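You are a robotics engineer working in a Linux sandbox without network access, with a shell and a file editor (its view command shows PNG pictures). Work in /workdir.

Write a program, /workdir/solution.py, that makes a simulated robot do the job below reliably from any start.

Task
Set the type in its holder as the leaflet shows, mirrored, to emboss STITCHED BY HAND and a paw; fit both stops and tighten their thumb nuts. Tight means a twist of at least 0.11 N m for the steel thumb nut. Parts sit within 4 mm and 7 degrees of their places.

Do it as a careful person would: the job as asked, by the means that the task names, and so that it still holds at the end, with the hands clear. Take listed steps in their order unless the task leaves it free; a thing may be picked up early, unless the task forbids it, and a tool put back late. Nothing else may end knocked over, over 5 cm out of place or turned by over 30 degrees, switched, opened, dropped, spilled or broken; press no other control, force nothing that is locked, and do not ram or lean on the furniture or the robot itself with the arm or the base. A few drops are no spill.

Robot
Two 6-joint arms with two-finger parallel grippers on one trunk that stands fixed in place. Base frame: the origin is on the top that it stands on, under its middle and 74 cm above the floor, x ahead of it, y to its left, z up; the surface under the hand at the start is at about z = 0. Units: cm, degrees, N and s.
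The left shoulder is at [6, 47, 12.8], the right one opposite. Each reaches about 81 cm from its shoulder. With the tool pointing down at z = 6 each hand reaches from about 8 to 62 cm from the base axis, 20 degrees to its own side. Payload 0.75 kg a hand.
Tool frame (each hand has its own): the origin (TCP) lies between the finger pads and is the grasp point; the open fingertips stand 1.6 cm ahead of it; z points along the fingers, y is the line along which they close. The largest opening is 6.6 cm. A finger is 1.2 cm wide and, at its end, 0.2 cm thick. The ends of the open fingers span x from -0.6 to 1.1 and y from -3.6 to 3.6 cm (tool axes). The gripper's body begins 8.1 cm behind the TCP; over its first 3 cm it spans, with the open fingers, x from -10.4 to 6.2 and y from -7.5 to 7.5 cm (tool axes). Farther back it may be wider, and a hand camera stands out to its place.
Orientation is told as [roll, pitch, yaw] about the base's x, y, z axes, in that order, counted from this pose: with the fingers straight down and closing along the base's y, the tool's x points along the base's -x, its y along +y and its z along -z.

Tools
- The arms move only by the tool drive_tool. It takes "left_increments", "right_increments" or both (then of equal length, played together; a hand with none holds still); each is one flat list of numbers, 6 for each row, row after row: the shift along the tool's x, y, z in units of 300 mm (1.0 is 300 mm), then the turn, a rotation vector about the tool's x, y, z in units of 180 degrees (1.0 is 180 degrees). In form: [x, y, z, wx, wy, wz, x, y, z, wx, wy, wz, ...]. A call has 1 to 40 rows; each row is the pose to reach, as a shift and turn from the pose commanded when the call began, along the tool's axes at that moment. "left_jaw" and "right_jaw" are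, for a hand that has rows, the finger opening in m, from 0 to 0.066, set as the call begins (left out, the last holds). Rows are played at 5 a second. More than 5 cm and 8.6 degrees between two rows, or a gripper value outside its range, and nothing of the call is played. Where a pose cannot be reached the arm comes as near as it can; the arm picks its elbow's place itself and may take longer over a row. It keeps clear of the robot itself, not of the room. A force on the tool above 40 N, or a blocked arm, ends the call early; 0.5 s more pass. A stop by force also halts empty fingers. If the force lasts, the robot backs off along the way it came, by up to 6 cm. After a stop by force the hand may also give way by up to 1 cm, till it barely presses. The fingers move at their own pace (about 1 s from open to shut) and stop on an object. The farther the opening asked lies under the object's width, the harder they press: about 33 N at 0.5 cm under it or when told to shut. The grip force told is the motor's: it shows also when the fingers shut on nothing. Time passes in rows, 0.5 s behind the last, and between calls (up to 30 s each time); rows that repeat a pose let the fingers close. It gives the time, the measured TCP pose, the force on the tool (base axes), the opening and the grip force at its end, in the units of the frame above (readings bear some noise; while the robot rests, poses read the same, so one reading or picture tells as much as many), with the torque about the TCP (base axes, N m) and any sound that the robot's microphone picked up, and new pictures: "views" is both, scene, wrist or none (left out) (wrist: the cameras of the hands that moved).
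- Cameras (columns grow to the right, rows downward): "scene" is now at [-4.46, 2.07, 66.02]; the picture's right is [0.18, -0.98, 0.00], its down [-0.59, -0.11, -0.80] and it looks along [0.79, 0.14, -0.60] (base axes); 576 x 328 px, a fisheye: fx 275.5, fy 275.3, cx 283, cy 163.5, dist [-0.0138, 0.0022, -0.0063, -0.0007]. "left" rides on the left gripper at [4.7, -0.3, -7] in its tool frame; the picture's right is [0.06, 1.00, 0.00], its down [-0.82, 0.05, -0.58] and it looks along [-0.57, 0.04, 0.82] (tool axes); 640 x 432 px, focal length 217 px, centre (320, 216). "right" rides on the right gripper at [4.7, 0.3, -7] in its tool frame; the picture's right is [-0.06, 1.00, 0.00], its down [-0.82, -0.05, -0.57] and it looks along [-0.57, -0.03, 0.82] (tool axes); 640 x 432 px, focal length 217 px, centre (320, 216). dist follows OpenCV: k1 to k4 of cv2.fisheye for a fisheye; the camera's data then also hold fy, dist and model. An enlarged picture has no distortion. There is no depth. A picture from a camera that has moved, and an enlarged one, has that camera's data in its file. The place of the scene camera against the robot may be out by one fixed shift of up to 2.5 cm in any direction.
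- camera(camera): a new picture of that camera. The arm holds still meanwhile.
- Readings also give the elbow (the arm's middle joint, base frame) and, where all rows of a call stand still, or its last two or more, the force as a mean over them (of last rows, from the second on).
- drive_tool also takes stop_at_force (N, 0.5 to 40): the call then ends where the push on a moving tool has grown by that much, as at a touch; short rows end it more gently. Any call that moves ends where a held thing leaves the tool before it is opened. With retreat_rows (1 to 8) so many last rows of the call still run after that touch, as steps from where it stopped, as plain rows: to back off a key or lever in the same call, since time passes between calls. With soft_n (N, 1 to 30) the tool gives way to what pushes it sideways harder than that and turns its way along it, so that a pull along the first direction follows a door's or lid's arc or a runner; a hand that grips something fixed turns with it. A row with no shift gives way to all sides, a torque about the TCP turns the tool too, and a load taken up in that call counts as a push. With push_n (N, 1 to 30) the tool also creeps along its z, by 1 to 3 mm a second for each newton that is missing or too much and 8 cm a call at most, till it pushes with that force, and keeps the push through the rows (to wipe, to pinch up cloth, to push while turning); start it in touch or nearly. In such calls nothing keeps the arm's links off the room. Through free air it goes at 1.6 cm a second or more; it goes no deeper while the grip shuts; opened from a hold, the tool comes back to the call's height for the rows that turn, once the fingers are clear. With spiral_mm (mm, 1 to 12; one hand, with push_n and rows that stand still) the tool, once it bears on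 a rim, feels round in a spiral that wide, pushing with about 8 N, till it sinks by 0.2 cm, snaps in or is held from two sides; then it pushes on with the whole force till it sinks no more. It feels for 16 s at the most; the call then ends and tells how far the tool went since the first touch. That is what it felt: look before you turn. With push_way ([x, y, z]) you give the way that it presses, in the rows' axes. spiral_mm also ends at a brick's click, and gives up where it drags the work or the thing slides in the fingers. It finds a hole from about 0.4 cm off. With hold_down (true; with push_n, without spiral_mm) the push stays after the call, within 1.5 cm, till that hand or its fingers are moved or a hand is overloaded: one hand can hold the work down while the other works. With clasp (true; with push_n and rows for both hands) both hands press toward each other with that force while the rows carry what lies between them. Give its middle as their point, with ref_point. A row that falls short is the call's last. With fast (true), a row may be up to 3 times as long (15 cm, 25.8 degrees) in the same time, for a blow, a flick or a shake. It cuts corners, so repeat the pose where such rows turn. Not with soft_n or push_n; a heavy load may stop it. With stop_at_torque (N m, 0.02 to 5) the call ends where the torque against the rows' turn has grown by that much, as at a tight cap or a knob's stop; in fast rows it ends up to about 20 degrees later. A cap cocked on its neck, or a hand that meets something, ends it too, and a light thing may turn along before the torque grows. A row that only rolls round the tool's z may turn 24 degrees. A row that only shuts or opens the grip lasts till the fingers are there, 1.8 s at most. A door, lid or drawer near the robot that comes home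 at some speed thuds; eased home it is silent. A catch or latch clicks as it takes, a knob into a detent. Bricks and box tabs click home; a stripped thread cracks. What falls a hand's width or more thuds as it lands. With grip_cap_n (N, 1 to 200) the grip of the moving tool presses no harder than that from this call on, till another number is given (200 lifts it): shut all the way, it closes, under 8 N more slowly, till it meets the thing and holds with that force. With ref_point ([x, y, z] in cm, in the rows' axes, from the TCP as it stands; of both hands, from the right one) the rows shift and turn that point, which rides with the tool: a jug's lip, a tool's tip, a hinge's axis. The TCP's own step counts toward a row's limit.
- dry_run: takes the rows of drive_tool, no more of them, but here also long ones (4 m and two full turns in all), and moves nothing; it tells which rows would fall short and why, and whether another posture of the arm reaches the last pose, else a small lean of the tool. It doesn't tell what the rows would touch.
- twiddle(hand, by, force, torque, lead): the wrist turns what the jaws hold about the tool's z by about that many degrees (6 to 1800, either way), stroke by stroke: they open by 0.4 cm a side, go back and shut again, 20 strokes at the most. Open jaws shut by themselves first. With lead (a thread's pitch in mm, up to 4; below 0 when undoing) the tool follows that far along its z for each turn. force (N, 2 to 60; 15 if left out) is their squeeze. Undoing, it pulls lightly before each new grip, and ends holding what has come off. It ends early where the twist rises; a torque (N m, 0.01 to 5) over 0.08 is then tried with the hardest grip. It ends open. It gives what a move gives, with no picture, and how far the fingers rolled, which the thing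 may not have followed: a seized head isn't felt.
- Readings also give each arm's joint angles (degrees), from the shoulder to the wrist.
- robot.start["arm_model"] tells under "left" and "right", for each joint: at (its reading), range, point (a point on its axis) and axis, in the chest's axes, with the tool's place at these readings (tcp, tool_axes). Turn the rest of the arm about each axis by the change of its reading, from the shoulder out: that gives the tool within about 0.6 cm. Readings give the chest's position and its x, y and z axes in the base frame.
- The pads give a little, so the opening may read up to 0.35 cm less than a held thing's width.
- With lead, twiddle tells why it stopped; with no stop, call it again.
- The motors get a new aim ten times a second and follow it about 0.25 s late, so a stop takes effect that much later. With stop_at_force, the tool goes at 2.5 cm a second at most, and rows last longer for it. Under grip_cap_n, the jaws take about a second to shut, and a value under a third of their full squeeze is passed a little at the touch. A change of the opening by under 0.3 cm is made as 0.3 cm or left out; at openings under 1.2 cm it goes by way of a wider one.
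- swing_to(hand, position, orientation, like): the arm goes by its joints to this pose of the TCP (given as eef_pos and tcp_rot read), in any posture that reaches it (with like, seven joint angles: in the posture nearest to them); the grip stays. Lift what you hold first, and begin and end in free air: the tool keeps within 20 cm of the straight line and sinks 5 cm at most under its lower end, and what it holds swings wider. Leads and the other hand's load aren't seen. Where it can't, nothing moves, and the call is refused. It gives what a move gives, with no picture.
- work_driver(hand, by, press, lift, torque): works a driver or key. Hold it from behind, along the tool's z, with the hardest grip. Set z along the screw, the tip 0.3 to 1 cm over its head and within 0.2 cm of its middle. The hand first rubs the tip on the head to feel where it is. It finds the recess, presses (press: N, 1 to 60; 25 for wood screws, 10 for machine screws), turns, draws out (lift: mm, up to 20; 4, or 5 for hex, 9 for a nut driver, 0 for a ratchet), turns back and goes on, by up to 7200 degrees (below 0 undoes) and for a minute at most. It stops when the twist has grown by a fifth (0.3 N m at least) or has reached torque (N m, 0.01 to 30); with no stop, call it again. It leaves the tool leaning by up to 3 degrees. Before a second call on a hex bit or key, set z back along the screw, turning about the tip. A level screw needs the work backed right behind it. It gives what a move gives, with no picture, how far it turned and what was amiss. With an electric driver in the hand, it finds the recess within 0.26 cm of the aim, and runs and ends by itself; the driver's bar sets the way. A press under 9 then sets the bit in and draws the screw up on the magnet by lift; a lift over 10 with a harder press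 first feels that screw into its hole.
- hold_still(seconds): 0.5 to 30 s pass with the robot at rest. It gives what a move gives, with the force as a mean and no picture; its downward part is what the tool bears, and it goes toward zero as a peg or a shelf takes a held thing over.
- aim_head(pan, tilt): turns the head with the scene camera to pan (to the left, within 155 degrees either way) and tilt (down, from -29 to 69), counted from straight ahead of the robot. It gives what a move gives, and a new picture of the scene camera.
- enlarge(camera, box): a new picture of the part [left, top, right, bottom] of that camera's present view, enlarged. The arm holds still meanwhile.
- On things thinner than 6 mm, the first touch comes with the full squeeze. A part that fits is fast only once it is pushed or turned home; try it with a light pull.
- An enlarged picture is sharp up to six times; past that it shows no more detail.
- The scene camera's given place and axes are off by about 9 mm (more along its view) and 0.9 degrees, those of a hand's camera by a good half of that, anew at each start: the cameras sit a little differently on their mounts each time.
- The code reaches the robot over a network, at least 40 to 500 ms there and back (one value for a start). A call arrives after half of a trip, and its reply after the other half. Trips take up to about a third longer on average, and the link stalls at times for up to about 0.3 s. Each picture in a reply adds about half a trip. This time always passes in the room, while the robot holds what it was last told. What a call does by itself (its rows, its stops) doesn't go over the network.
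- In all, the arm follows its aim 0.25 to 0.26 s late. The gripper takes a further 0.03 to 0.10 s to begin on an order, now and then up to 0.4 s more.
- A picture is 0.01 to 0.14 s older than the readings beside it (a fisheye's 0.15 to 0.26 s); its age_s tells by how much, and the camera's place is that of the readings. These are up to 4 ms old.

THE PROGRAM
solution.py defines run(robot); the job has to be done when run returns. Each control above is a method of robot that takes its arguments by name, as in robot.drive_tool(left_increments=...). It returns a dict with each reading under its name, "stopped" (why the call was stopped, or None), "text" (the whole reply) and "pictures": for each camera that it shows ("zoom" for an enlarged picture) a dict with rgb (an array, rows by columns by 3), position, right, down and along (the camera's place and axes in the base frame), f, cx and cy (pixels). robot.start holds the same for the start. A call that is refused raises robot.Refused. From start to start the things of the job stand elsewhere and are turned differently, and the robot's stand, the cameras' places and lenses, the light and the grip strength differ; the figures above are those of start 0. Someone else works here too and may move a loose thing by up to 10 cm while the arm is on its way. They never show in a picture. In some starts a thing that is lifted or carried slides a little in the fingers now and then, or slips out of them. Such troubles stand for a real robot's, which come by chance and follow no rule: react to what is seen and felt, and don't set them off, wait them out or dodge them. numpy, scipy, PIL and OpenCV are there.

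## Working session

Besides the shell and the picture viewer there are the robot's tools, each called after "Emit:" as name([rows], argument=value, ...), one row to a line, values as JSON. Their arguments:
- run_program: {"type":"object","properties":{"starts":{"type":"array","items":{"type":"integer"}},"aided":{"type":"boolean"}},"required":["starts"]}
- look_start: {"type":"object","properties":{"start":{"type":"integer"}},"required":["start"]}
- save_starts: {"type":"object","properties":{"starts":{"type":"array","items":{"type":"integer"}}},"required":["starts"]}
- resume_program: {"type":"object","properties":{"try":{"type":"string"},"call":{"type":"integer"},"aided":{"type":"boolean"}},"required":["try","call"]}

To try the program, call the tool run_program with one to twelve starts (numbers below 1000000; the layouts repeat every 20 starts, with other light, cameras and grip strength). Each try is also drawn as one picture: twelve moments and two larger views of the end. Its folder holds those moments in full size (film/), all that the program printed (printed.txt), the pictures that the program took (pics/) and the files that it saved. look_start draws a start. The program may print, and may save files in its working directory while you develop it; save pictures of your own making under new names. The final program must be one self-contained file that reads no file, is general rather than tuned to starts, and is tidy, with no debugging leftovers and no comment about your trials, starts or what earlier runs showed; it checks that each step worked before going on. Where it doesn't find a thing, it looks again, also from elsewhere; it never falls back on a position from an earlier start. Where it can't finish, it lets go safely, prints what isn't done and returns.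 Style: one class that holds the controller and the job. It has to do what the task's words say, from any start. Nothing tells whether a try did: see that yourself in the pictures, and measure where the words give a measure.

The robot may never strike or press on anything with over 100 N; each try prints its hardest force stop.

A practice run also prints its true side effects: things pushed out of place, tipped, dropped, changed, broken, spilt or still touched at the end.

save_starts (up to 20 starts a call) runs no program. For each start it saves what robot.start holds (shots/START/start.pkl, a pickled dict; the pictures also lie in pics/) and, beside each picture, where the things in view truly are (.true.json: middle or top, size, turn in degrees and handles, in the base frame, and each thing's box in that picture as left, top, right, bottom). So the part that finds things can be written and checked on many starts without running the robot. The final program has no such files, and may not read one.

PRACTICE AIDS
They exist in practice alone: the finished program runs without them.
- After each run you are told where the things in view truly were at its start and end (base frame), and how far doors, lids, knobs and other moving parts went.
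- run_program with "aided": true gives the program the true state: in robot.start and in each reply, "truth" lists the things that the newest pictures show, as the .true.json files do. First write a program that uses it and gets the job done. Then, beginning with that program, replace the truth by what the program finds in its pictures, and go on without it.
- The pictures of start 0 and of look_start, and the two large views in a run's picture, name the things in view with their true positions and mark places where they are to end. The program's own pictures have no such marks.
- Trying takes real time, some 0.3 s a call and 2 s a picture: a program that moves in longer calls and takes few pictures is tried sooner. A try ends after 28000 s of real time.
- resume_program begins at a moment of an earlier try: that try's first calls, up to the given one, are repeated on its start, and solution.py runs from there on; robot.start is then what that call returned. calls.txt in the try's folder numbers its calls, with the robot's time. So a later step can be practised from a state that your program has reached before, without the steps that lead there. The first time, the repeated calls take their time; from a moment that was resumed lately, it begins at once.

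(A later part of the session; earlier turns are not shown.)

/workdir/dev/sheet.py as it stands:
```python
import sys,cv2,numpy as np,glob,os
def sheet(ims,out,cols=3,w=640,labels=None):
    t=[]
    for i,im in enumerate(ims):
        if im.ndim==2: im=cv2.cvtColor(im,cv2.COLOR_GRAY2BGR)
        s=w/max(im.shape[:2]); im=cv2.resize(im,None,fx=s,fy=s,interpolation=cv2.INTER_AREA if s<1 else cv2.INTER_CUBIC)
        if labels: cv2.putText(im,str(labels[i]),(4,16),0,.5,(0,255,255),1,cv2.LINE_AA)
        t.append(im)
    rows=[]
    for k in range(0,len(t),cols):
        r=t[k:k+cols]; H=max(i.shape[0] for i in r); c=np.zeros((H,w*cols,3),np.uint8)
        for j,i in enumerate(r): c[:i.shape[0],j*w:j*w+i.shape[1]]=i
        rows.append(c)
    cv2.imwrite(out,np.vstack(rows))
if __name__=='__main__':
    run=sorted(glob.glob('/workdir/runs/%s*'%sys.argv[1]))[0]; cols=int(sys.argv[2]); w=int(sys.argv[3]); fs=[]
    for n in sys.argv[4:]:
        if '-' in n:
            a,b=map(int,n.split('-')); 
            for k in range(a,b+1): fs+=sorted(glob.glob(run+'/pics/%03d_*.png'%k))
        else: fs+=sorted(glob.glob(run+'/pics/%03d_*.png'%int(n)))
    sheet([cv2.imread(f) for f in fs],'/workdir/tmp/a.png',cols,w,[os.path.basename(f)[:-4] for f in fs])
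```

```bash
cd /workdir && grep -E "gauge nut|Setback|advance|touch|stroke|fitted nut" runs/025_start128/trace.txt | awk '$1>1425' | awk '{ if ($3=="gauge") { s=$0; gsub(/[\[\]]/," ",s); n=split(s,a," "); if (a[n]<1.3) print $0 } else print $0}' | cut -c1-120 | head -150
```

```text
1479  1800  fitted nut None c0.00
1482  1804  fitted nut [-0.02 -0.02  0.1  -0.47 -0.27 -0.09] c0.76
1482  1804 == advance nut
1513  1831   gauge nut [-0.28 -0.13  0.54]
1532  1844   touch: miss [ 0.02 -0.    0.68] F [-1.1, -0.4, 17.1]
1534  1844   gauge nut [ 0.08 -0.1   1.2 ]
1547  1854   touch: miss [0.06 0.01 0.88] F [-0.6, 3.1, 13.8]
1549  1854   gauge nut [-0.1   0.16  1.19]
1559  1862   touch: miss [ 0.08 -0.05  0.68] F [0.9, -0.1, 16.5]
1561  1862   gauge nut [ 0.06 -0.16  1.23]
1573  1870   gauge nut [-0.22 -0.13  0.62]
1585  1878   gauge nut [-0.23 -0.16  0.52]
1585  1878 Setback: the nut does not go into its place
1639  1919  fitted nut [-0.   -0.01  0.14 -0.13  0.49 -0.04] c0.71
1639  1919 == advance nut
1670  1948   gauge nut [-0.24 -0.05  0.51]
1685  1958   gauge nut [-0.16 -0.1   0.5 ]
1697  1966   gauge nut [-0.19 -0.1   0.56]
1709  1974   gauge nut [-0.19 -0.09  0.56]
1721  1981   gauge nut [-0.2  -0.1   0.79]
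1731  1990   touch: miss [-0.03 -0.07  0.65] F [0.0, -1.6, 16.6]
1733  1990   gauge nut [ 0.07 -0.17  1.26]
1733  1990 Setback: the nut does not go into its place
1787  2031  fitted nut [-0.02 -0.01  0.1   0.15  0.37 -0.  ] c0.73
1787  2031 == advance nut
1807  2055   touch: miss [ 0.01 -0.02  0.65] F [1.3, -3.4, 17.2]
1809  2055   gauge nut [ 0.04 -0.02  1.19]
1821  2063   gauge nut [-0.23 -0.12  0.63]
1834  2073   touch: miss [ 0.08 -0.05  0.7 ] F [1.1, -0.8, 18.0]
1836  2073   gauge nut [ 0.1  -0.11  1.19]
1848  2081   gauge nut [-0.22 -0.12  0.62]
1860  2089   gauge nut [-0.23 -0.05  0.62]
1883  2105   touch: miss [ 0.14 -0.08  0.75] F [1.4, 1.7, 16.7]
1885  2105   gauge nut [ 0.03 -0.15  1.26]
1885  2105 Setback: the nut does not go into its place
1939  2146  fitted nut [-0.01 -0.01  0.14  0.05  0.43 -0.05] c0.69
1939  2146 == advance nut
1964  2172   gauge nut [-0.23 -0.22  0.46]
1982  2183   gauge nut [-0.21 -0.15  0.48]
2000  2194   gauge nut [-0.01 -0.07  1.25]
2007  2199   gauge nut [-0.3  -0.07  0.33]
2019  2207   gauge nut [-0.24 -0.11  0.69]
2031  2215   gauge nut [-0.24 -0.22  0.56]
2050  2228   touch: miss [-0.13 -0.04  0.55] F [-1.2, -2.6, 16.4]
2052  2228   gauge nut [-0.17 -0.14  1.04]
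2052  2228 Setback: the nut does not go into its place
2106  2267  fitted nut [-0.01 -0.01  0.14  0.26  0.39 -0.01] c0.78
2106  2267 == advance nut
2128  2293   gauge nut [-0.21 -0.17  0.7 ]
2152  2308   gauge nut [-0.25 -0.09  0.45]
2168  2319   touch: miss [0.02 0.03 0.67] F [0.3, -1.9, 17.5]
2170  2319   gauge nut [0.07 0.03 1.22]
2188  2330   gauge nut [-0.25 -0.21  0.44]
2200  2339   gauge nut [-0.23 -0.16  0.46]
2222  2353   touch: miss [ 0.05 -0.08  0.64] F [0.0, -1.7, 17.0]
2224  2353   gauge nut [0.21 0.03 1.22]
2224  2353 Setback: the nut does not go into its place
2278  2395  fitted nut None c0.00
2281  2400  fitted nut [-0.02 -0.01  0.08 -0.4  -0.33 -0.07] c0.74
2281  2400 == advance nut
2301  2421   touch: miss [ 0.04 -0.05  0.65] F [1.5, -1.9, 17.8]
2303  2421   gauge nut [ 0.01 -0.06  1.23]
2318  2431   gauge nut [-0.23 -0.15  0.57]
2339  2444   gauge nut [-0.24 -0.25  0.57]
2352  2453   touch: miss [ 0.02 -0.06  0.73] F [0.1, -2.3, 17.7]
2354  2453   gauge nut [ 0.08 -0.02  1.19]
2377  2468   touch: miss [-0.16 -0.18  0.41] F [0.2, -4.3, 4.5]
2379  2468   gauge nut [-0.23 -0.08  0.67]
2388  2474   gauge nut [-0.17 -0.07  1.24]
2400  2481   gauge nut [-0.23 -0.16  0.44]
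2400  2481 Setback: the nut does not go into its place
2454  2521  fitted nut [-0.01 -0.02  0.16 -0.1   0.51 -0.05] c0.70
2454  2521 == advance nut
2476  2551   gauge nut [-0.21 -0.2   0.57]
2486  2559   touch: miss [ 0.06 -0.01  0.58] F [1.3, -2.2, 17.2]
2488  2559   gauge nut [ 0.1  -0.1   1.22]
2511  2575   touch: miss [ 0.05 -0.03  0.73] F [0.8, -1.3, 18.8]
2513  2575   gauge nut [ 0.12 -0.05  1.21]
2523  2583   touch: miss [0.04 0.03 0.67] F [1.0, -2.6, 17.8]
2525  2583   gauge nut [ 0.06 -0.01  1.25]
2538  2592   touch: miss [-0.01 -0.04  0.76] F [-1.5, 0.7, 15.6]
2540  2592   gauge nut [ 0.04 -0.01  1.22]
2559  2605   touch: miss [-0.06 -0.09  0.72] F [-0.4, -2.7, 17.7]
2561  2605   gauge nut [ 0.11 -0.11  1.23]
2561  2605 Setback: the nut does not go into its place
2615  2650  fitted nut [-0.01 -0.02  0.17 -0.12  0.56 -0.06] c0.68
2615  2650 == advance nut
2637  2674   gauge nut [0.08 0.09 1.27]
2644  2680   touch: miss [0.08 0.04 0.72] F [-0.7, -1.6, 18.5]
2646  2680   gauge nut [0.07 0.03 1.19]
2659  2689   touch: miss [0.05 0.01 0.74] F [-1.3, 4.0, 14.8]
2661  2689   gauge nut [ 0.05 -0.03  1.22]
2674  2699   touch: miss [ 0.09 -0.05  0.78] F [0.1, -2.5, 18.0]
2676  2699   gauge nut [ 0.13 -0.06  1.24]
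2699  2714   touch: miss [ 0.06 -0.04  0.74] F [0.8, -0.8, 19.0]
2701  2714   gauge nut [0.01 0.03 1.24]
2714  2724   touch: miss [ 0.05 -0.    0.79] F [-1.0, -0.7, 18.3]
2716  2724   gauge nut [0.08 0.03 1.25]
2737  2737   gauge nut [0.08 0.18 1.29]
2739  2740   touch: miss [ 0.09 -0.09  0.67] F [0.9, -2.6, 16.9]
2741  2740   gauge nut [ 0.29 -0.03  1.28]
2741  2740 Setback: the nut does not go into its place
2795  2782  fitted nut None c0.00
2798  2787  fitted nut [-0.01 -0.01  0.1  -0.52 -0.41 -0.07] c0.75
2798  2787 == advance nut
2832  2815   gauge nut [-0.25 -0.11  0.51]
2842  2823   touch: miss [ 0.01 -0.08  0.7 ] F [0.4, -3.3, 17.0]
2844  2823   gauge nut [ 0.05 -0.09  1.23]
2853  2829   gauge nut [-0.18 -0.06  1.25]
2857  2833   touch: miss [ 0.09 -0.08  0.82] F [0.6, -2.1, 19.2]
2859  2833   gauge nut [ 0.05 -0.12  1.26]
2872  2842   touch: miss [ 0.04 -0.05  0.78] F [-0.8, 3.4, 16.2]
2874  2842   gauge nut [ 0.04 -0.08  1.28]
2884  2851   touch: miss [0.07 0.02 0.66] F [0.6, -1.5, 17.7]
2886  2851   gauge nut [ 0.19 -0.01  1.27]
2909  2866   touch: miss [-0.15 -0.12  0.77] F [-1.2, -0.5, 19.2]
2911  2866 Setback: the nut does not go into its place
2965  2910  fitted nut [-0.02 -0.01  0.11  0.04  0.42 -0.  ] c0.78
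2965  2910 == advance nut
2991  2938   touch: miss [0.12 0.04 0.66] F [2.5, -1.3, 18.2]
2993  2938   gauge nut [0.13 0.02 1.21]
3015  2952   touch: miss [-0.03 -0.03  0.68] F [-0.3, -1.0, 16.7]
3017  2952   gauge nut [ 0.06 -0.02  1.22]
3029  2960   gauge nut [-0.22 -0.11  0.61]
3042  2970   touch: miss [0.06 0.01 0.72] F [-2.0, 7.6, 12.4]
3044  2970   gauge nut [0.01 0.09 1.21]
3056  2978   gauge nut [-0.22 -0.1   0.36]
3066  2986   touch: miss [0.09 0.01 0.67] F [0.7, -1.1, 18.6]
3068  2986   gauge nut [0.08 0.04 1.2 ]
3068  2986 Setback: the nut does not go into its place
3122  3029  fitted nut [-0.02 -0.    0.12  0.07  0.37 -0.  ] c0.77
3122  3029 == advance nut
3144  3056   gauge nut [-0.22 -0.18  0.52]
3154  3065   touch: miss [ 0.03 -0.06  0.69] F [1.1, -1.7, 17.5]
3156  3065   gauge nut [ 0.01 -0.1   1.24]
3181  3080   gauge nut [-0.23 -0.19  0.47]
3196  3089   gauge nut [-0.22 -0.22  0.45]
3217  3102   gauge nut [ 0.02 -0.03  1.24]
3219  3105   touch: miss [ 0.03 -0.06  0.67] F [1.3, -3.0, 16.9]
3221  3105   gauge nut [ 0.08 -0.16  1.26]
3233  3113   gauge nut [-0.23 -0.11  0.6 ]
3233  3113 Setback: the nut does not go into its place
3287  3156  fitted nut [-0.01 -0.    0.13 -0.09  0.41 -0.04] c0.73
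3287  3156 == advance nut
3310  3185   touch: miss [ 0.16 -0.06  0.67] F [0.9, -0.8, 16.7]
3312  3185   gauge nut [ 0.18 -0.05  1.22]
3331  3198   touch: miss [0.11 0.05 0.63] F [0.8, 0.9, 14.4]
3333  3198   gauge nut [0.13 0.02 1.19]
3345  3206   gauge nut [-0.24 -0.18  0.71]
3355  3214   touch: miss [-0.01 -0.11  0.69] F [0.0, -3.0, 18.8]
```

```bash
cd /workdir && cat dev/show.py | head -60; cat dev/core.py | head -80
```

```text
"""show.py cols w RUN:n0-n1[:tag,tag] ...: logged pictures with the fits drawn"""
from core import *
ims=[];lab=[]
for a in sys.argv[3:]:
    run,span,*tags=a.split(':'); tags=tags[0].split(',') if tags else []; spans=[[int(x) for x in (s+'-'+s).split('-')[:2]] for s in span.split(',')]
    for l in logs(run):
        if any(a<=l['n']<=b for a,b in spans) and (not tags or l['tag'] in tags): im,t=shown(l); ims.append(im); lab.append(run.split('t')[-1]+'/'+t)
sheet(ims,'/workdir/tmp/a.png',int(sys.argv[1]),int(sys.argv[2]),lab); print(len(ims))
import numpy as np, cv2, pickle, sys, glob, time
sys.path.insert(0,'/workdir/dev')
from sheet import sheet
np.set_printoptions(precision=2,suppress=True,linewidth=200)
exec(''.join(open('/workdir/src/%s.py'%p).read() for p in '_head a_geom b_models b2_see b3_know b4_hold c_arm d_calibrate e_survey f_plan g_handle h_job'.split()))
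NAMED = {**PARTS, 'holder': HOLDER, 'leaflet': LEAFLET, 'board': BOARD}
def p6(m):
    v = untwist(m); return np.r_[v[:3], np.degrees(v[3:])]
def draw(view,shape,where,covers=(),im=None,col=(0,0,255),z=1):
    if im is None: im=cv2.resize(view.rgb[...,::-1],None,fx=z,fy=z,interpolation=cv2.INTER_CUBIC)
    for u in visible_edges(view,shape,where,covers,5/z)[1]: cv2.circle(im,tuple(((u*z-.5)*16).astype(int).tolist()),8,col,-1,cv2.LINE_AA,4)
    return im
def dirs(g): return sorted(glob.glob('/workdir/runs/'+g))
def logs(d):
    d=d if d[0]=='/' else dirs(d)[0]
    return [l for f in sorted(glob.glob(d+'/log_*.pkl')) for l in pickle.load(open(f,'rb'))]
def V(l): return Record(rgb=cv2.imdecode(l['jpg'],1),f=l['f'],centre=l['centre'],camera=l['camera'],blurred={},cast=l.get('cast',0))
def C(l): return [(NAMED[k] if k!='fingers' else finger_model(l['gap']),w) for k,w in l.get('covers',[])]
def state(run,n):
    o=Typesetter.__new__(Typesetter); o.__dict__.update(pickle.load(open(dirs(run)[0]+'/state_%d.pkl'%n,'rb'))); o.furniture=[(NAMED[k],w) for k,w in o.furniture]; return o
def shown(l):
    v=V(l); im=v.rgb[...,::-1].copy(); t=''
    if l.get('best'): r=l['best']; draw(v,PARTS[r['kind']],r['pose'],im=im); t='%s %.2f'%(r['kind'],r['score'])
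    elif l['fits']:
        name,g,p,c=l['fits'][-1] if l['tag'] in('see_load',) else max(l['fits'],key=lambda f:f[3]); draw(v,NAMED[name],p,im=im); t='%s %.2f'%(name,c)
    return im,'%d %s %s'%(l['n'],l['tag'],t)
```

```bash
cd /workdir && python dev/show.py 2 760 025_start128:1351-1356,1378-1380 && sed -n 1,200p dev/harness.py | grep -n "gauge" 
```

```text
6
106:    def gauge(s, arm, place):
107:        o = super().gauge(arm, place); say('  gauge', place.kind, o); return o
```

View /workdir/tmp/a.png

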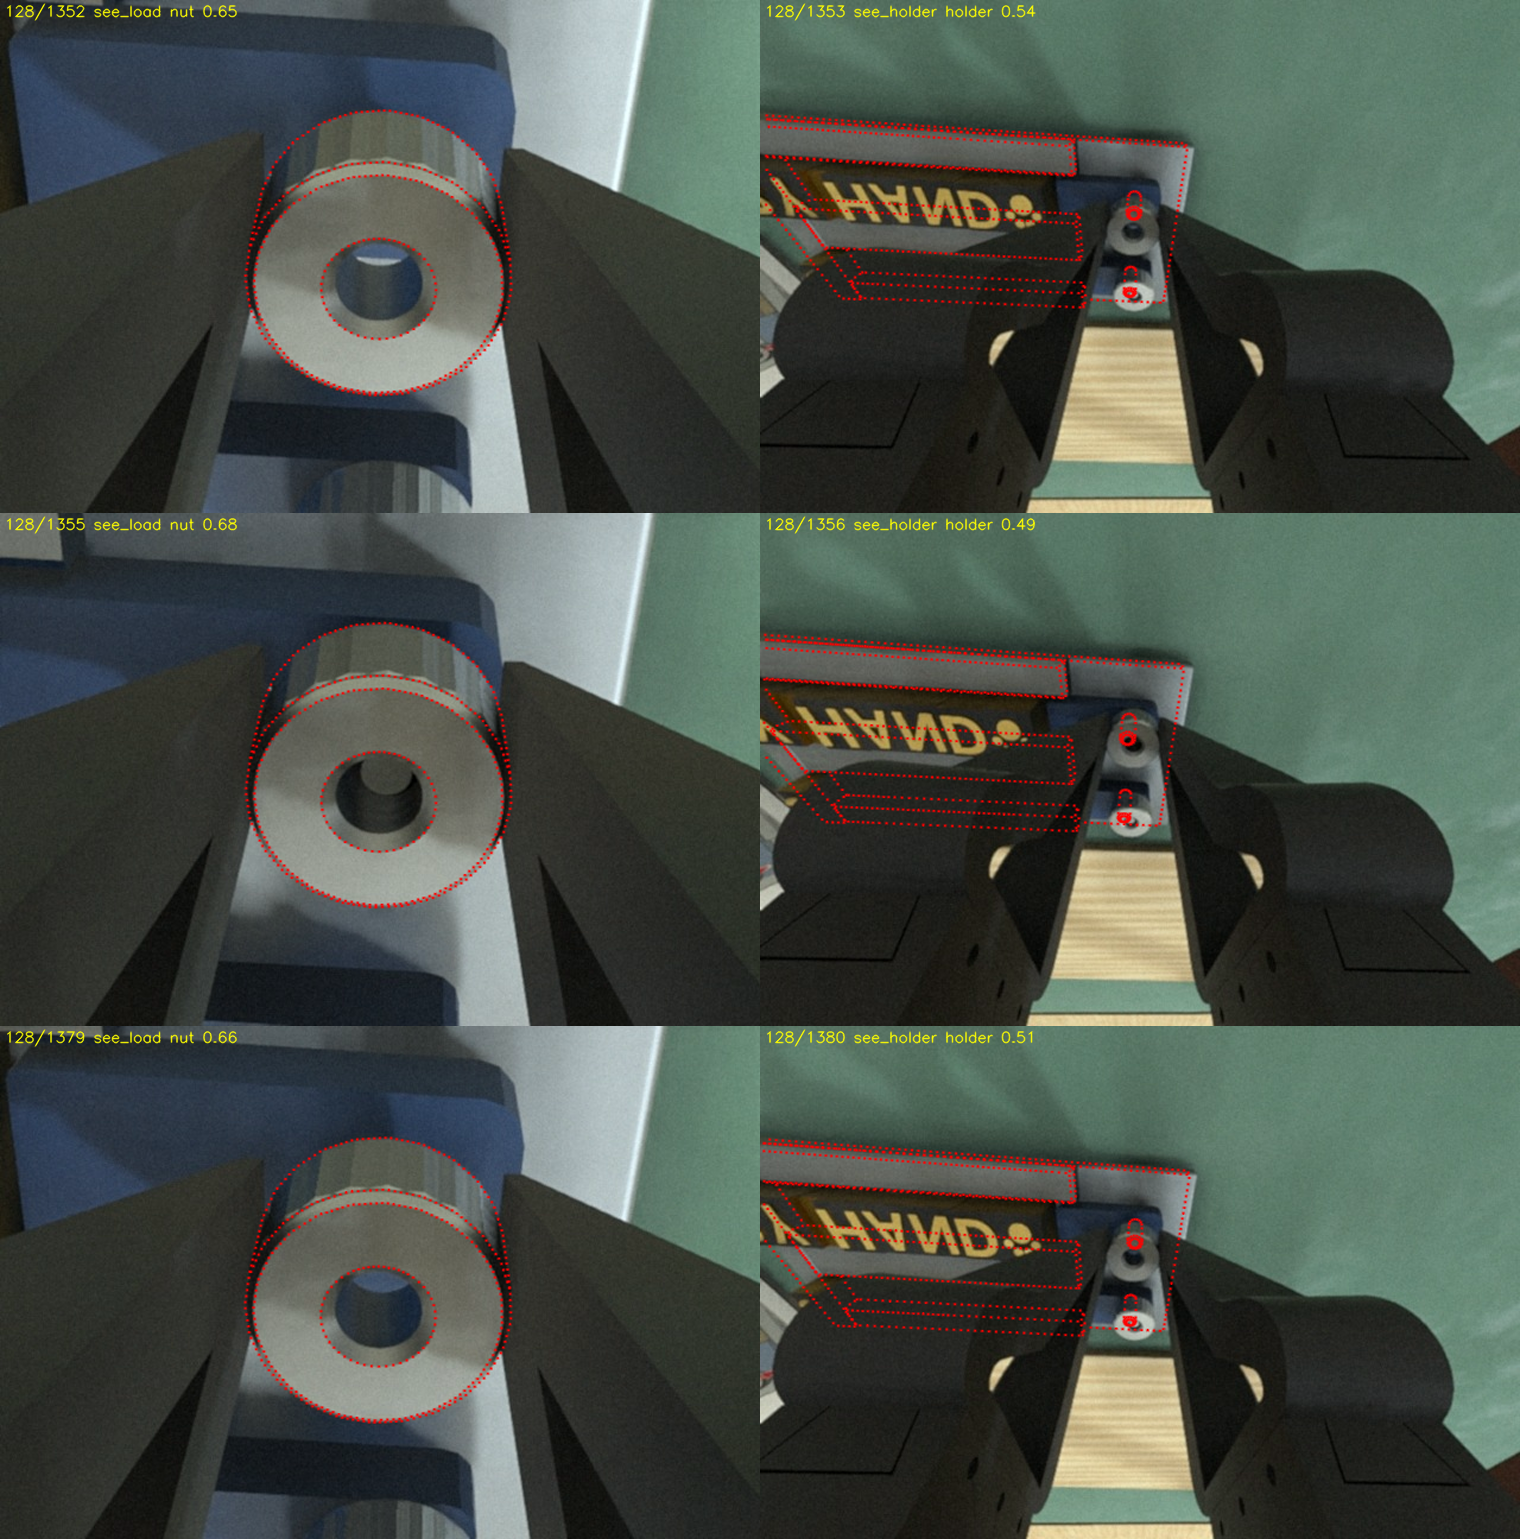

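```bash
cd /workdir && cat src/a_geom.py src/b_models.py
```

```text
# ---------------------------------------------------------------- rigid motions

def pose(rot=None, at=(0, 0, 0)):
    m = np.eye(4)
    if rot is not None:
        m[:3, :3] = rot
    m[:3, 3] = at
    return m


def shift(x=0., y=0., z=0.):
    return pose(at=(x, y, z))


def twist(v):
    """The pose given by a shift and a rotation vector in radians."""
    return pose(cv2.Rodrigues(np.array(v[3:], float))[0], v[:3])


def untwist(m):
    return np.r_[m[:3, 3], Rotation.from_matrix(m[:3, :3]).as_rotvec()]


def turn(axis, degrees):
    return twist(np.eye(6)[3 + 'xyz'.index(axis)] * np.radians(degrees))


def inverse(m):
    return pose(m[:3, :3].T, -m[:3, :3].T @ m[:3, 3])


def carry(m, points):
    return np.asarray(points) @ m[:3, :3].T + m[:3, 3]


def heading(m):
    return np.degrees(np.arctan2(m[1, 0] - m[0, 1], m[0, 0] + m[1, 1]))


def level(m, height=0.):
    """The pose that stands upright at this height, with the same place and heading."""
    return shift(*m[:2, 3], height) @ turn('z', heading(m))


def lean(m):
    return np.degrees(np.arccos(np.clip(m[2, 2], -1, 1)))


def spread(xy, z, tilt, yaw, where=np.eye(4)):
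    """Covariance of a pose in its own axes, from deviations in the bench's axes."""
    axes = np.kron(np.eye(2), where[:3, :3])
    return axes.T @ np.diag(np.r_[xy, xy, z, np.radians([tilt, tilt, yaw])] ** 2) @ axes


def box(xs, ys, zs):
    return [(x, y, z) for x in xs for y in ys for z in zs]


def ring(x, y, z, radius, count=24):
    angles = np.arange(count) * 2 * np.pi / count
    return [(x + radius * np.cos(a), y + radius * np.sin(a), z) for a in angles]


DOWN = turn('y', 180)


# ---------------------------------------------------------------- edge models

def model(bodies, outlines=()):
    """Convex bodies, and closed lines on level faces, as short edges with their two faces."""
    edges, hulls = [], []
    for body in bodies:
        hull = ConvexHull(body)
        planes = hull.equations
        hulls.append(np.unique(planes.round(6), axis=0))
        for i, (triangle, others) in enumerate(zip(hull.simplices, hull.neighbors)):
            for k, j in enumerate(others):
                if j > i and planes[i, :3] @ planes[j, :3] < .9999:
                    sharp = planes[i, :3] @ planes[j, :3] < .87
                    edges.append((*hull.points[np.delete(triangle, k)], planes[[i, j]], sharp))
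    for line, up in outlines:
        line = np.array(line, float)
        faces = np.array([[0, 0, up, -up * line[0, 2]]] * 2)
        edges += [(a, b, faces, True) for a, b in zip(line, np.roll(line, -1, 0))]
    pieces = []
    for a, b, faces, sharp in edges:
        n = int(np.ceil(np.linalg.norm(b - a) / .8))
        pieces += [(a + (b - a) * k / n, (b - a) / n, faces, sharp) for k in range(n)]
    start, run, faces, sharp = map(np.array, zip(*pieces))
    corners = np.vstack(bodies)
    return Record(start=start, run=run, faces=faces, sharp=sharp, hulls=hulls, bodies=bodies, corners=corners,
                  middle=(corners.min(0) + corners.max(0)) / 2, size=np.ptp(corners, axis=0))


def project(view, points):
    """Pixels of points given in the camera's frame."""
    return points[..., :2] / points[..., 2:] * view.f + view.centre


def hidden(points, eye, hulls):
    """Which points have one of the convex bodies between them and the eye."""
    covered = np.zeros(len(points), bool)
    for planes in hulls:
        near = points @ planes[:, :3].T + planes[:, 3] + .004
        far = planes[:, :3] @ eye + planes[:, 3] + .004
        cut = near / np.where(near == far, 1e-9, near - far)
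        enter = np.where((near > 0) & (far <= 0), cut, 0).max(1)
        leave = np.where((near <= 0) & (far > 0), cut, 1).min(1)
        covered |= (enter < leave) & ~((near > 0) & (far > 0)).any(1)
    return covered


def visible_edges(view, shape, where, covers=(), step=10):
    """Points along the edges in sight: place in the model, pixel, direction, length in pixels."""
    seen = inverse(view.camera) @ where
    eye = inverse(seen)[:3, 3]
    front = shape.faces[..., :3] @ eye + shape.faces[..., 3] > 0
    ends = carry(seen, [shape.start, shape.start + shape.run])
    use = (front.any(1) != front.all(1)) | (front.all(1) & shape.sharp)
    use &= ends[..., 2].min(0) > 1.5
    a, b = project(view, ends[:, use])
    length = np.linalg.norm(b - a, axis=1) + 1e-9
    count = np.clip(np.round(length / step), 1, 30).astype(int)
    edge = np.repeat(np.arange(len(count)), count)
    part = (np.arange(len(edge)) - (np.cumsum(count) - count)[edge] + .5) / count[edge]
    points = shape.start[use][edge] + part[:, None] * shape.run[use][edge]
    pixels = project(view, carry(seen, points))
    keep = ((pixels > 3) & (pixels < np.array(view.rgb.shape[1::-1]) - 3)).all(1)
    keep[keep] = ~hidden(points[keep], eye, shape.hulls)
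    for other, place in covers:
        into = inverse(place) @ where
        keep[keep] = ~hidden(carry(into, points[keep]), carry(into, eye), other.hulls)
    edge = edge[keep]
    return points[keep], pixels[keep], ((b - a) / length[:, None])[edge], (length / count)[edge]


def edge_peaks(view, pixels, along, length, reach, blur):
    """The five strongest steps in colour across each edge point: offsets and strengths."""
    if blur not in view.blurred:
        view.blurred[blur] = cv2.GaussianBlur(np.log(view.rgb + np.float32(25)), (0, 0), blur)
    across = along[:, ::-1] * [-1, 1]
    grid = (pixels[:, None, None] - .5
            + np.arange(-reach - 1, reach + 2)[:, None, None] * across[:, None, None]
            + np.linspace(-.35, .35, 3)[:, None] * (along * length[:, None])[:, None, None])
    grid = grid.reshape(len(pixels), -1, 2).astype(np.float32)
    tone = cv2.remap(view.blurred[blur], grid, None, cv2.INTER_LINEAR, None, cv2.BORDER_REPLICATE)
    tone = tone.reshape(len(pixels), -1, 3, 3).mean(2)
    slope = (tone[:, 2:] - tone[:, :-2]) / 2
    slope = np.sqrt(slope.mean(2) ** 2 + 3 * slope.var(2)) * blur
    a, b, c = slope[:, :-2], slope[:, 1:-1], slope[:, 2:]
    peak = np.where((b > a) & (b >= c), b, 0)
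    best = np.argsort(-peak, 1)[:, :5]
    a, b, c, peak = (np.take_along_axis(v, best, 1) for v in (a, b, c, peak))
    offset = best + 1 - reach + np.clip((a - c) / (2 * (a - 2 * b + c) - 1e-9), -.5, .5)
    return offset, peak ** 2 / (peak ** 2 + .02 ** 2), across


def fit(view, shape, guess, prior, covers=(), reach=.4, tries=24):
    """Lay a model's edges on those of a picture, searching `reach` cm round the guess."""
    stiffness = np.linalg.inv(prior)
    where, found = guess, Record(pose=guess, cover=0., support=0., cov=prior, count=0)
    random, widest = np.random.default_rng(0), None
    for stage in range(3):
        points, pixels, along, length = visible_edges(view, shape, where, covers)
        if len(points) < 8:
            break
        seen = inverse(view.camera) @ where
        local = carry(seen, points)
        widest = widest or np.clip(reach * view.f / np.median(local[:, 2]), 5, 70)
        window = int(widest * (4 / widest) ** (stage / 2) + .5)
        sharpness = max(1., window / 7)
        offset, strength, across = edge_peaks(
            view, pixels, along, length, window, max(1, int(sharpness / 2)))
        pull = np.c_[across, -(across * local[:, :2]).sum(1) / local[:, 2]]
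        pull = (pull * view.f / local[:, 2:]) @ seen[:3, :3]
        pull = np.c_[pull, np.cross(points, pull)]
        share = np.minimum(length / 10, 1) / 3
        moved = untwist(inverse(guess) @ where)
        scatter = np.linalg.inv(stiffness + pull.T @ pull / len(pull) / (window / 2.5) ** 2)
        moves = random.normal(size=(tries // (1 + 2 * stage) + 1, 6)) @ np.linalg.cholesky(scatter).T
        moves[0] = 0
        outer = (pull[:, :, None] * pull[:, None]).reshape(-1, 36)
        for sigma in [*np.geomspace(max(window / 3, sharpness), sharpness, 7), sharpness]:
            miss = offset - (moves @ pull.T)[..., None]
            match = strength * np.exp(-miss ** 2 / (2 * sigma ** 2))
            total = match.sum(2)
            weight = share * total / (total + .3) / sigma ** 2
            normal = (weight @ outer).reshape(-1, 6, 6) + stiffness
            drive = (weight * (match * miss).sum(2) / (total + 1e-9)) @ pull
            moves += np.linalg.solve(normal, (drive - (moves + moved) @ stiffness)[..., None])[..., 0]
        match = match.max(2)
        strain = (((moves + moved) @ stiffness) * (moves + moved)).sum(1)
        k = np.argmax(np.log1p(match / .3) @ share - strain / 2)
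        where = where @ twist(moves[k])
        found = Record(pose=where, cover=match[k] @ share / share.sum(), support=match[k] @ share,
                       cov=np.linalg.inv(normal[k]), count=len(points))
    return found


def search(view, shape, guesses, prior, covers=(), reach=.4, tries=24):
    """The best of the fits from several guesses."""
    return max((fit(view, shape, guess, prior, covers, reach, tries) for guess in guesses),
               key=lambda found: found.cover)


def rectify(view, plane, half, scale):
    """The picture as it falls on a pose's x-y plane, `half` cm each way, `scale` pixels a cm."""
    seen = inverse(view.camera) @ plane
    size = np.round(2 * scale * np.array(half)).astype(int)
    lens = np.array([[view.f, 0, view.centre[0] - .5], [0, view.f, view.centre[1] - .5], [0, 0, 1]])
    grid = np.array([[1, 0, (1 - size[0]) / 2], [0, 1, (1 - size[1]) / 2], [0, 0, scale]])
    fine = int(np.clip(view.f / seen[2, 3] / scale + .5, 1, 5))
    finer = np.array([[1, 0, (1 - fine) / 2], [0, 1, (1 - fine) / 2], [0, 0, fine]])
    flat = cv2.warpPerspective(view.rgb, lens @ seen[:3, [0, 1, 3]] @ grid @ finer,
                               tuple(size * fine), flags=cv2.INTER_LINEAR | cv2.WARP_INVERSE_MAP)
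    return cv2.resize(flat, tuple(size), interpolation=cv2.INTER_AREA)


def on_plane(view, pixels, height):
    """Where the rays through these pixels meet a level plane."""
    pixels = np.atleast_2d(pixels)
    rays = np.c_[(pixels - view.centre) / view.f, np.ones(len(pixels))] @ view.camera[:3, :3].T
    eye = view.camera[:3, 3]
    return eye + rays * (height - eye[2]) / np.minimum(rays[:, 2:], -1e-3)


def depth(shape, where, points):
    """How far the nearest of the points lies outside a model; below zero it is inside."""
    local = carry(inverse(where), points)
    return min((local @ planes[:, :3].T + planes[:, 3]).max(1).min() for planes in shape.hulls)


def separation(a, where_a, b, where_b):
    """How far two models are apart at least; below zero they overlap."""
    def beyond(corners, planes):
        return (corners @ planes[:, :3].T + planes[:, 3]).min(0).max()

    def gap(mine, my_planes, theirs, their_planes):
        moved = carry(into, mine)
        rough = max(beyond(moved, their_planes), beyond(carry(back, theirs), my_planes))
        if not -.9 < rough < .4:
            return rough
        return ConvexHull((moved[:, None] - theirs).reshape(-1, 3), qhull_options='QJ').equations[:, 3].max()

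    into, back = inverse(where_b) @ where_a, inverse(where_a) @ where_b
    return min(gap(*one, *other) for one, other in product(zip(a.bodies, a.hulls), zip(b.bodies, b.hulls)))


def distance(a, b):
    """The distance between two points as seen from above."""
    return np.hypot(a[0] - b[0], a[1] - b[1])


def around(things, point, reach):
    """Those of the things, each a model with its pose, that may come within reach of a point."""
    return [(shape, where) for shape, where in things
            if distance(carry(where, shape.middle), point) < reach + np.linalg.norm(shape.size) / 2]


# ---------------------------------------------------------------- the things of the job

ROWS = ((2.2, ('S', 'T', 'I', 'T', 'C', 'H', 'E', 'D')),
        (-2.2, ('B', 'Y', 'space', 'H', 'A', 'N', 'D', 'paw')))
WIDTHS = dict(S=1.5, T=1.5, I=1.0, C=1.6, H=1.6, E=1.4, D=1.6, B=1.4, Y=1.5, A=1.6, N=1.6,
              paw=1.6, space=.8)
# The mirrored letters as they stand on the type, in tenths of a mm; a bar parts two outlines.
LETTERS = dict(
    S='-33,-72 -53,-57 -61,-38 -61,-24 -56,-10 -37,7 6,18 17,23 24,30 25,41 17,50 -1,53 -21,48 '
      '-30,34 -57,39 -54,51 -43,65 -28,73 -3,76 30,71 47,58 53,47 54,25 41,4 26,-5 -21,-18 '
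      '-29,-25 -31,-34 -27,-45 -12,-51 9,-51 19,-48 28,-40 33,-30 60,-35 58,-47 45,-63 27,-73 0,-76',
    T='-14,-75 -14,51 -60,51 -60,75 60,75 60,51 14,51 14,-75',
    I='-16,-75 -16,75 16,75 16,-75',
    C='-23,-73 -49,-58 -64,-33 -40,-23 -31,-39 -18,-48 -3,-51 18,-45 29,-33 36,-12 36,11 31,31 '
      '20,45 -3,52 -22,47 -38,28 -63,35 -52,56 -36,69 -16,75 10,75 36,66 52,51 60,37 65,15 '
      '65,-14 57,-41 37,-64 13,-74',
    H='-65,-75 -65,75 -33,75 -33,15 33,15 33,75 65,75 65,-75 33,-75 33,-11 -33,-11 -33,-75',
    E='-55,-75 -55,-51 27,-51 27,-12 -45,-12 -45,12 27,12 27,50 -51,50 -51,75 55,75 55,-75',
    D='-36,-63 -56,-40 -64,-16 -64,19 -52,47 -34,64 -15,72 2,75 65,75 65,-75 -5,-75 | '
      '-5,-49 10,-51 34,-51 34,50 5,50 -10,46 -25,34 -34,5 -31,-21 -21,-39',
    B='-37,-68 -50,-55 -56,-36 -54,-18 -42,-2 -28,4 -39,12 -46,22 -48,46 -34,68 -15,75 55,75 '
      '55,-75 -13,-75 | -19,23 -4,15 29,15 29,52 -3,52 -19,45 -22,33 | '
      '-25,-44 -7,-51 29,-51 29,-8 -2,-8 -20,-12 -29,-27',
    Y='-14,-75 -14,-14 -60,75 -31,75 0,13 31,75 60,75 14,-14 14,-75',
    A='-65,-75 -17,75 17,75 65,-75 37,-75 24,-37 -24,-37 -37,-75 | 18,-12 0,49 -18,-12',
    N='-65,-75 -65,75 -37,75 -37,-38 28,75 65,75 65,-75 37,-75 37,38 -28,-75')
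PAW = ((0, -.3, .39), (-.2, .5, .17), (.2, .5, .17), (-.51, .15, .16), (.51, .15, .16))
GLYPHS = [*LETTERS, 'paw']
PLAIN = (1.0, 1.4, 1.5, 1.6)  # a piece of type whose letter is out of sight goes by its width
SHOULDER, FACE, SPACE_TOP, STOP_TOP, NUT_TOP = 2.15, 2.3, 1.9, .95, 1.12  # heights over a part's foot
BED, RAIL_TOP, STUD_TOP, BOARD_TOP = .8, 1.6, 2.7, .8                     # heights over the mat
WALL, STUD = 8.14, -7.19                                                  # along the holder
TIP = 1.6                                                                 # from the tool to the fingertips


def slug(width, height):
    """The body of a piece of type, with its bevelled foot."""
    x = width / 2
    return box((-x, x), (-1, 1), (.15, height)) + box((.1 - x, x - .1), (-.9, .9), (0,))


def glyph(kind):
    if kind == 'paw':
        return [np.array(ring(x, y, FACE, radius, 12)) for x, y, radius in PAW]
    return [np.array([[*map(int, point.split(',')), 100 * FACE] for point in line.split()]) / 100
            for line in LETTERS[kind].split('|')]


def part_models():
    shapes = {kind: model([slug(WIDTHS[kind], SHOULDER)], [(line, 1) for line in glyph(kind)])
              for kind in GLYPHS}
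    shapes.update({width: model([slug(width, SHOULDER)]) for width in PLAIN})
    shapes['space'] = model([slug(WIDTHS['space'], SPACE_TOP)])
    side = [(-.99, .52), (-.93, .74), (-.77, .9), (-.55, .96), (3.31, .96), (3.38, .89)]
    shapes['stop'] = model([[(x, k * y, z) for x, y in side for k in (-1, 1) for z in (0, STOP_TOP)]],
                           [(ring(0, 0, z, .345, 16), up) for z, up in ((0, -1), (STOP_TOP, 1))])
    profile = ((0, .94), (.07, 1.01), (NUT_TOP - .07, 1.01), (NUT_TOP, .94))
    shapes['nut'] = model([[point for z, radius in profile for point in ring(0, 0, z, radius)]],
                          [(ring(0, 0, z, .435), up) for z, up in ((0, -1), (NUT_TOP, 1))])
    return shapes


def holder_model():
    length, width = 9.33, 4.58
    bodies = [box((-length, length), (-width, width), (0, BED)),
              box((WALL, length), (-width, width), (BED, RAIL_TOP))]
    for a, b in ((-width, -3.24), (-1.16, 1.16), (3.24, width)):
        bodies.append(box((-4.5, WALL), (a, b), (BED, RAIL_TOP - .2))
                      + box((-4.5, WALL), (a + .11, b - .11), (RAIL_TOP,)))
    for y, _ in ROWS:
        bodies.append(ring(STUD, y, BED, .3, 16) + ring(STUD, y, STUD_TOP - .09, .3, 16)
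                      + ring(STUD, y, STUD_TOP, .21, 16))
    return model(bodies)


def finger_section(gap, rise, side):
    """The corners of a finger's cross-section, `rise` above its tip, in the tool's frame."""
    return box((-.25 - .363 * rise, .75 + .187 * rise),
               (side * (gap / 2 + .1 * rise), side * (gap / 2 + .157 + .468 * rise)), (TIP - rise,))


def finger_model(gap):
    """Both fingers; only the edges near their tips are straight enough to be fitted."""
    shape = model([finger_section(gap, 0, side) + finger_section(gap, 7, side) for side in (-1, 1)])
    tips = shape.start[:, 2] + shape.run[:, 2] / 2 > TIP - 3
    shape.start, shape.run, shape.faces = shape.start[tips], shape.run[tips], shape.faces[tips]
    shape.sharp = np.zeros(tips.sum(), bool)
    return shape


@lru_cache
def gripper_model(gap):
    """The fingers, and with a margin round them their rail, the camera and its counterpart."""
    return model([finger_section(gap, 0, side) + finger_section(gap, 7, side) for side in (-1, 1)]
                 + [box((-3.5, 3.5), (-8.2, 8.2), (-7.4, -20)), box((0, 6.5), (-3, 3), (-6.6, -12)),
                    box((-10.8, 0), (-3.2, 3.2), (-9.6, -14))])


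PARTS = part_models()
HOLDER = holder_model()
BOARD = model([box((-13.5, 13.5), (-12.5, 12.5), (0, BOARD_TOP))])
LEAFLET = model([box((0, 18), (-21.3, 21.3), (0,)) + box((17,), (-21.3, 21.3), (33,))])
TRUNK = model([ring(0, 0, 0, 6, 12) + ring(0, 0, 60, 6, 12)]
              + [ring(6, y, 0, 11, 8) + box((-8, 14), (y - 9, y + 9), (0, 20)) for y in (-47, 47)])
MAT_HUES = (-.19, -.17)
BENCH, BENCH_HALF, CHART_SCALE = np.array([35., 0.]), np.array([25., 56.]), 5
```

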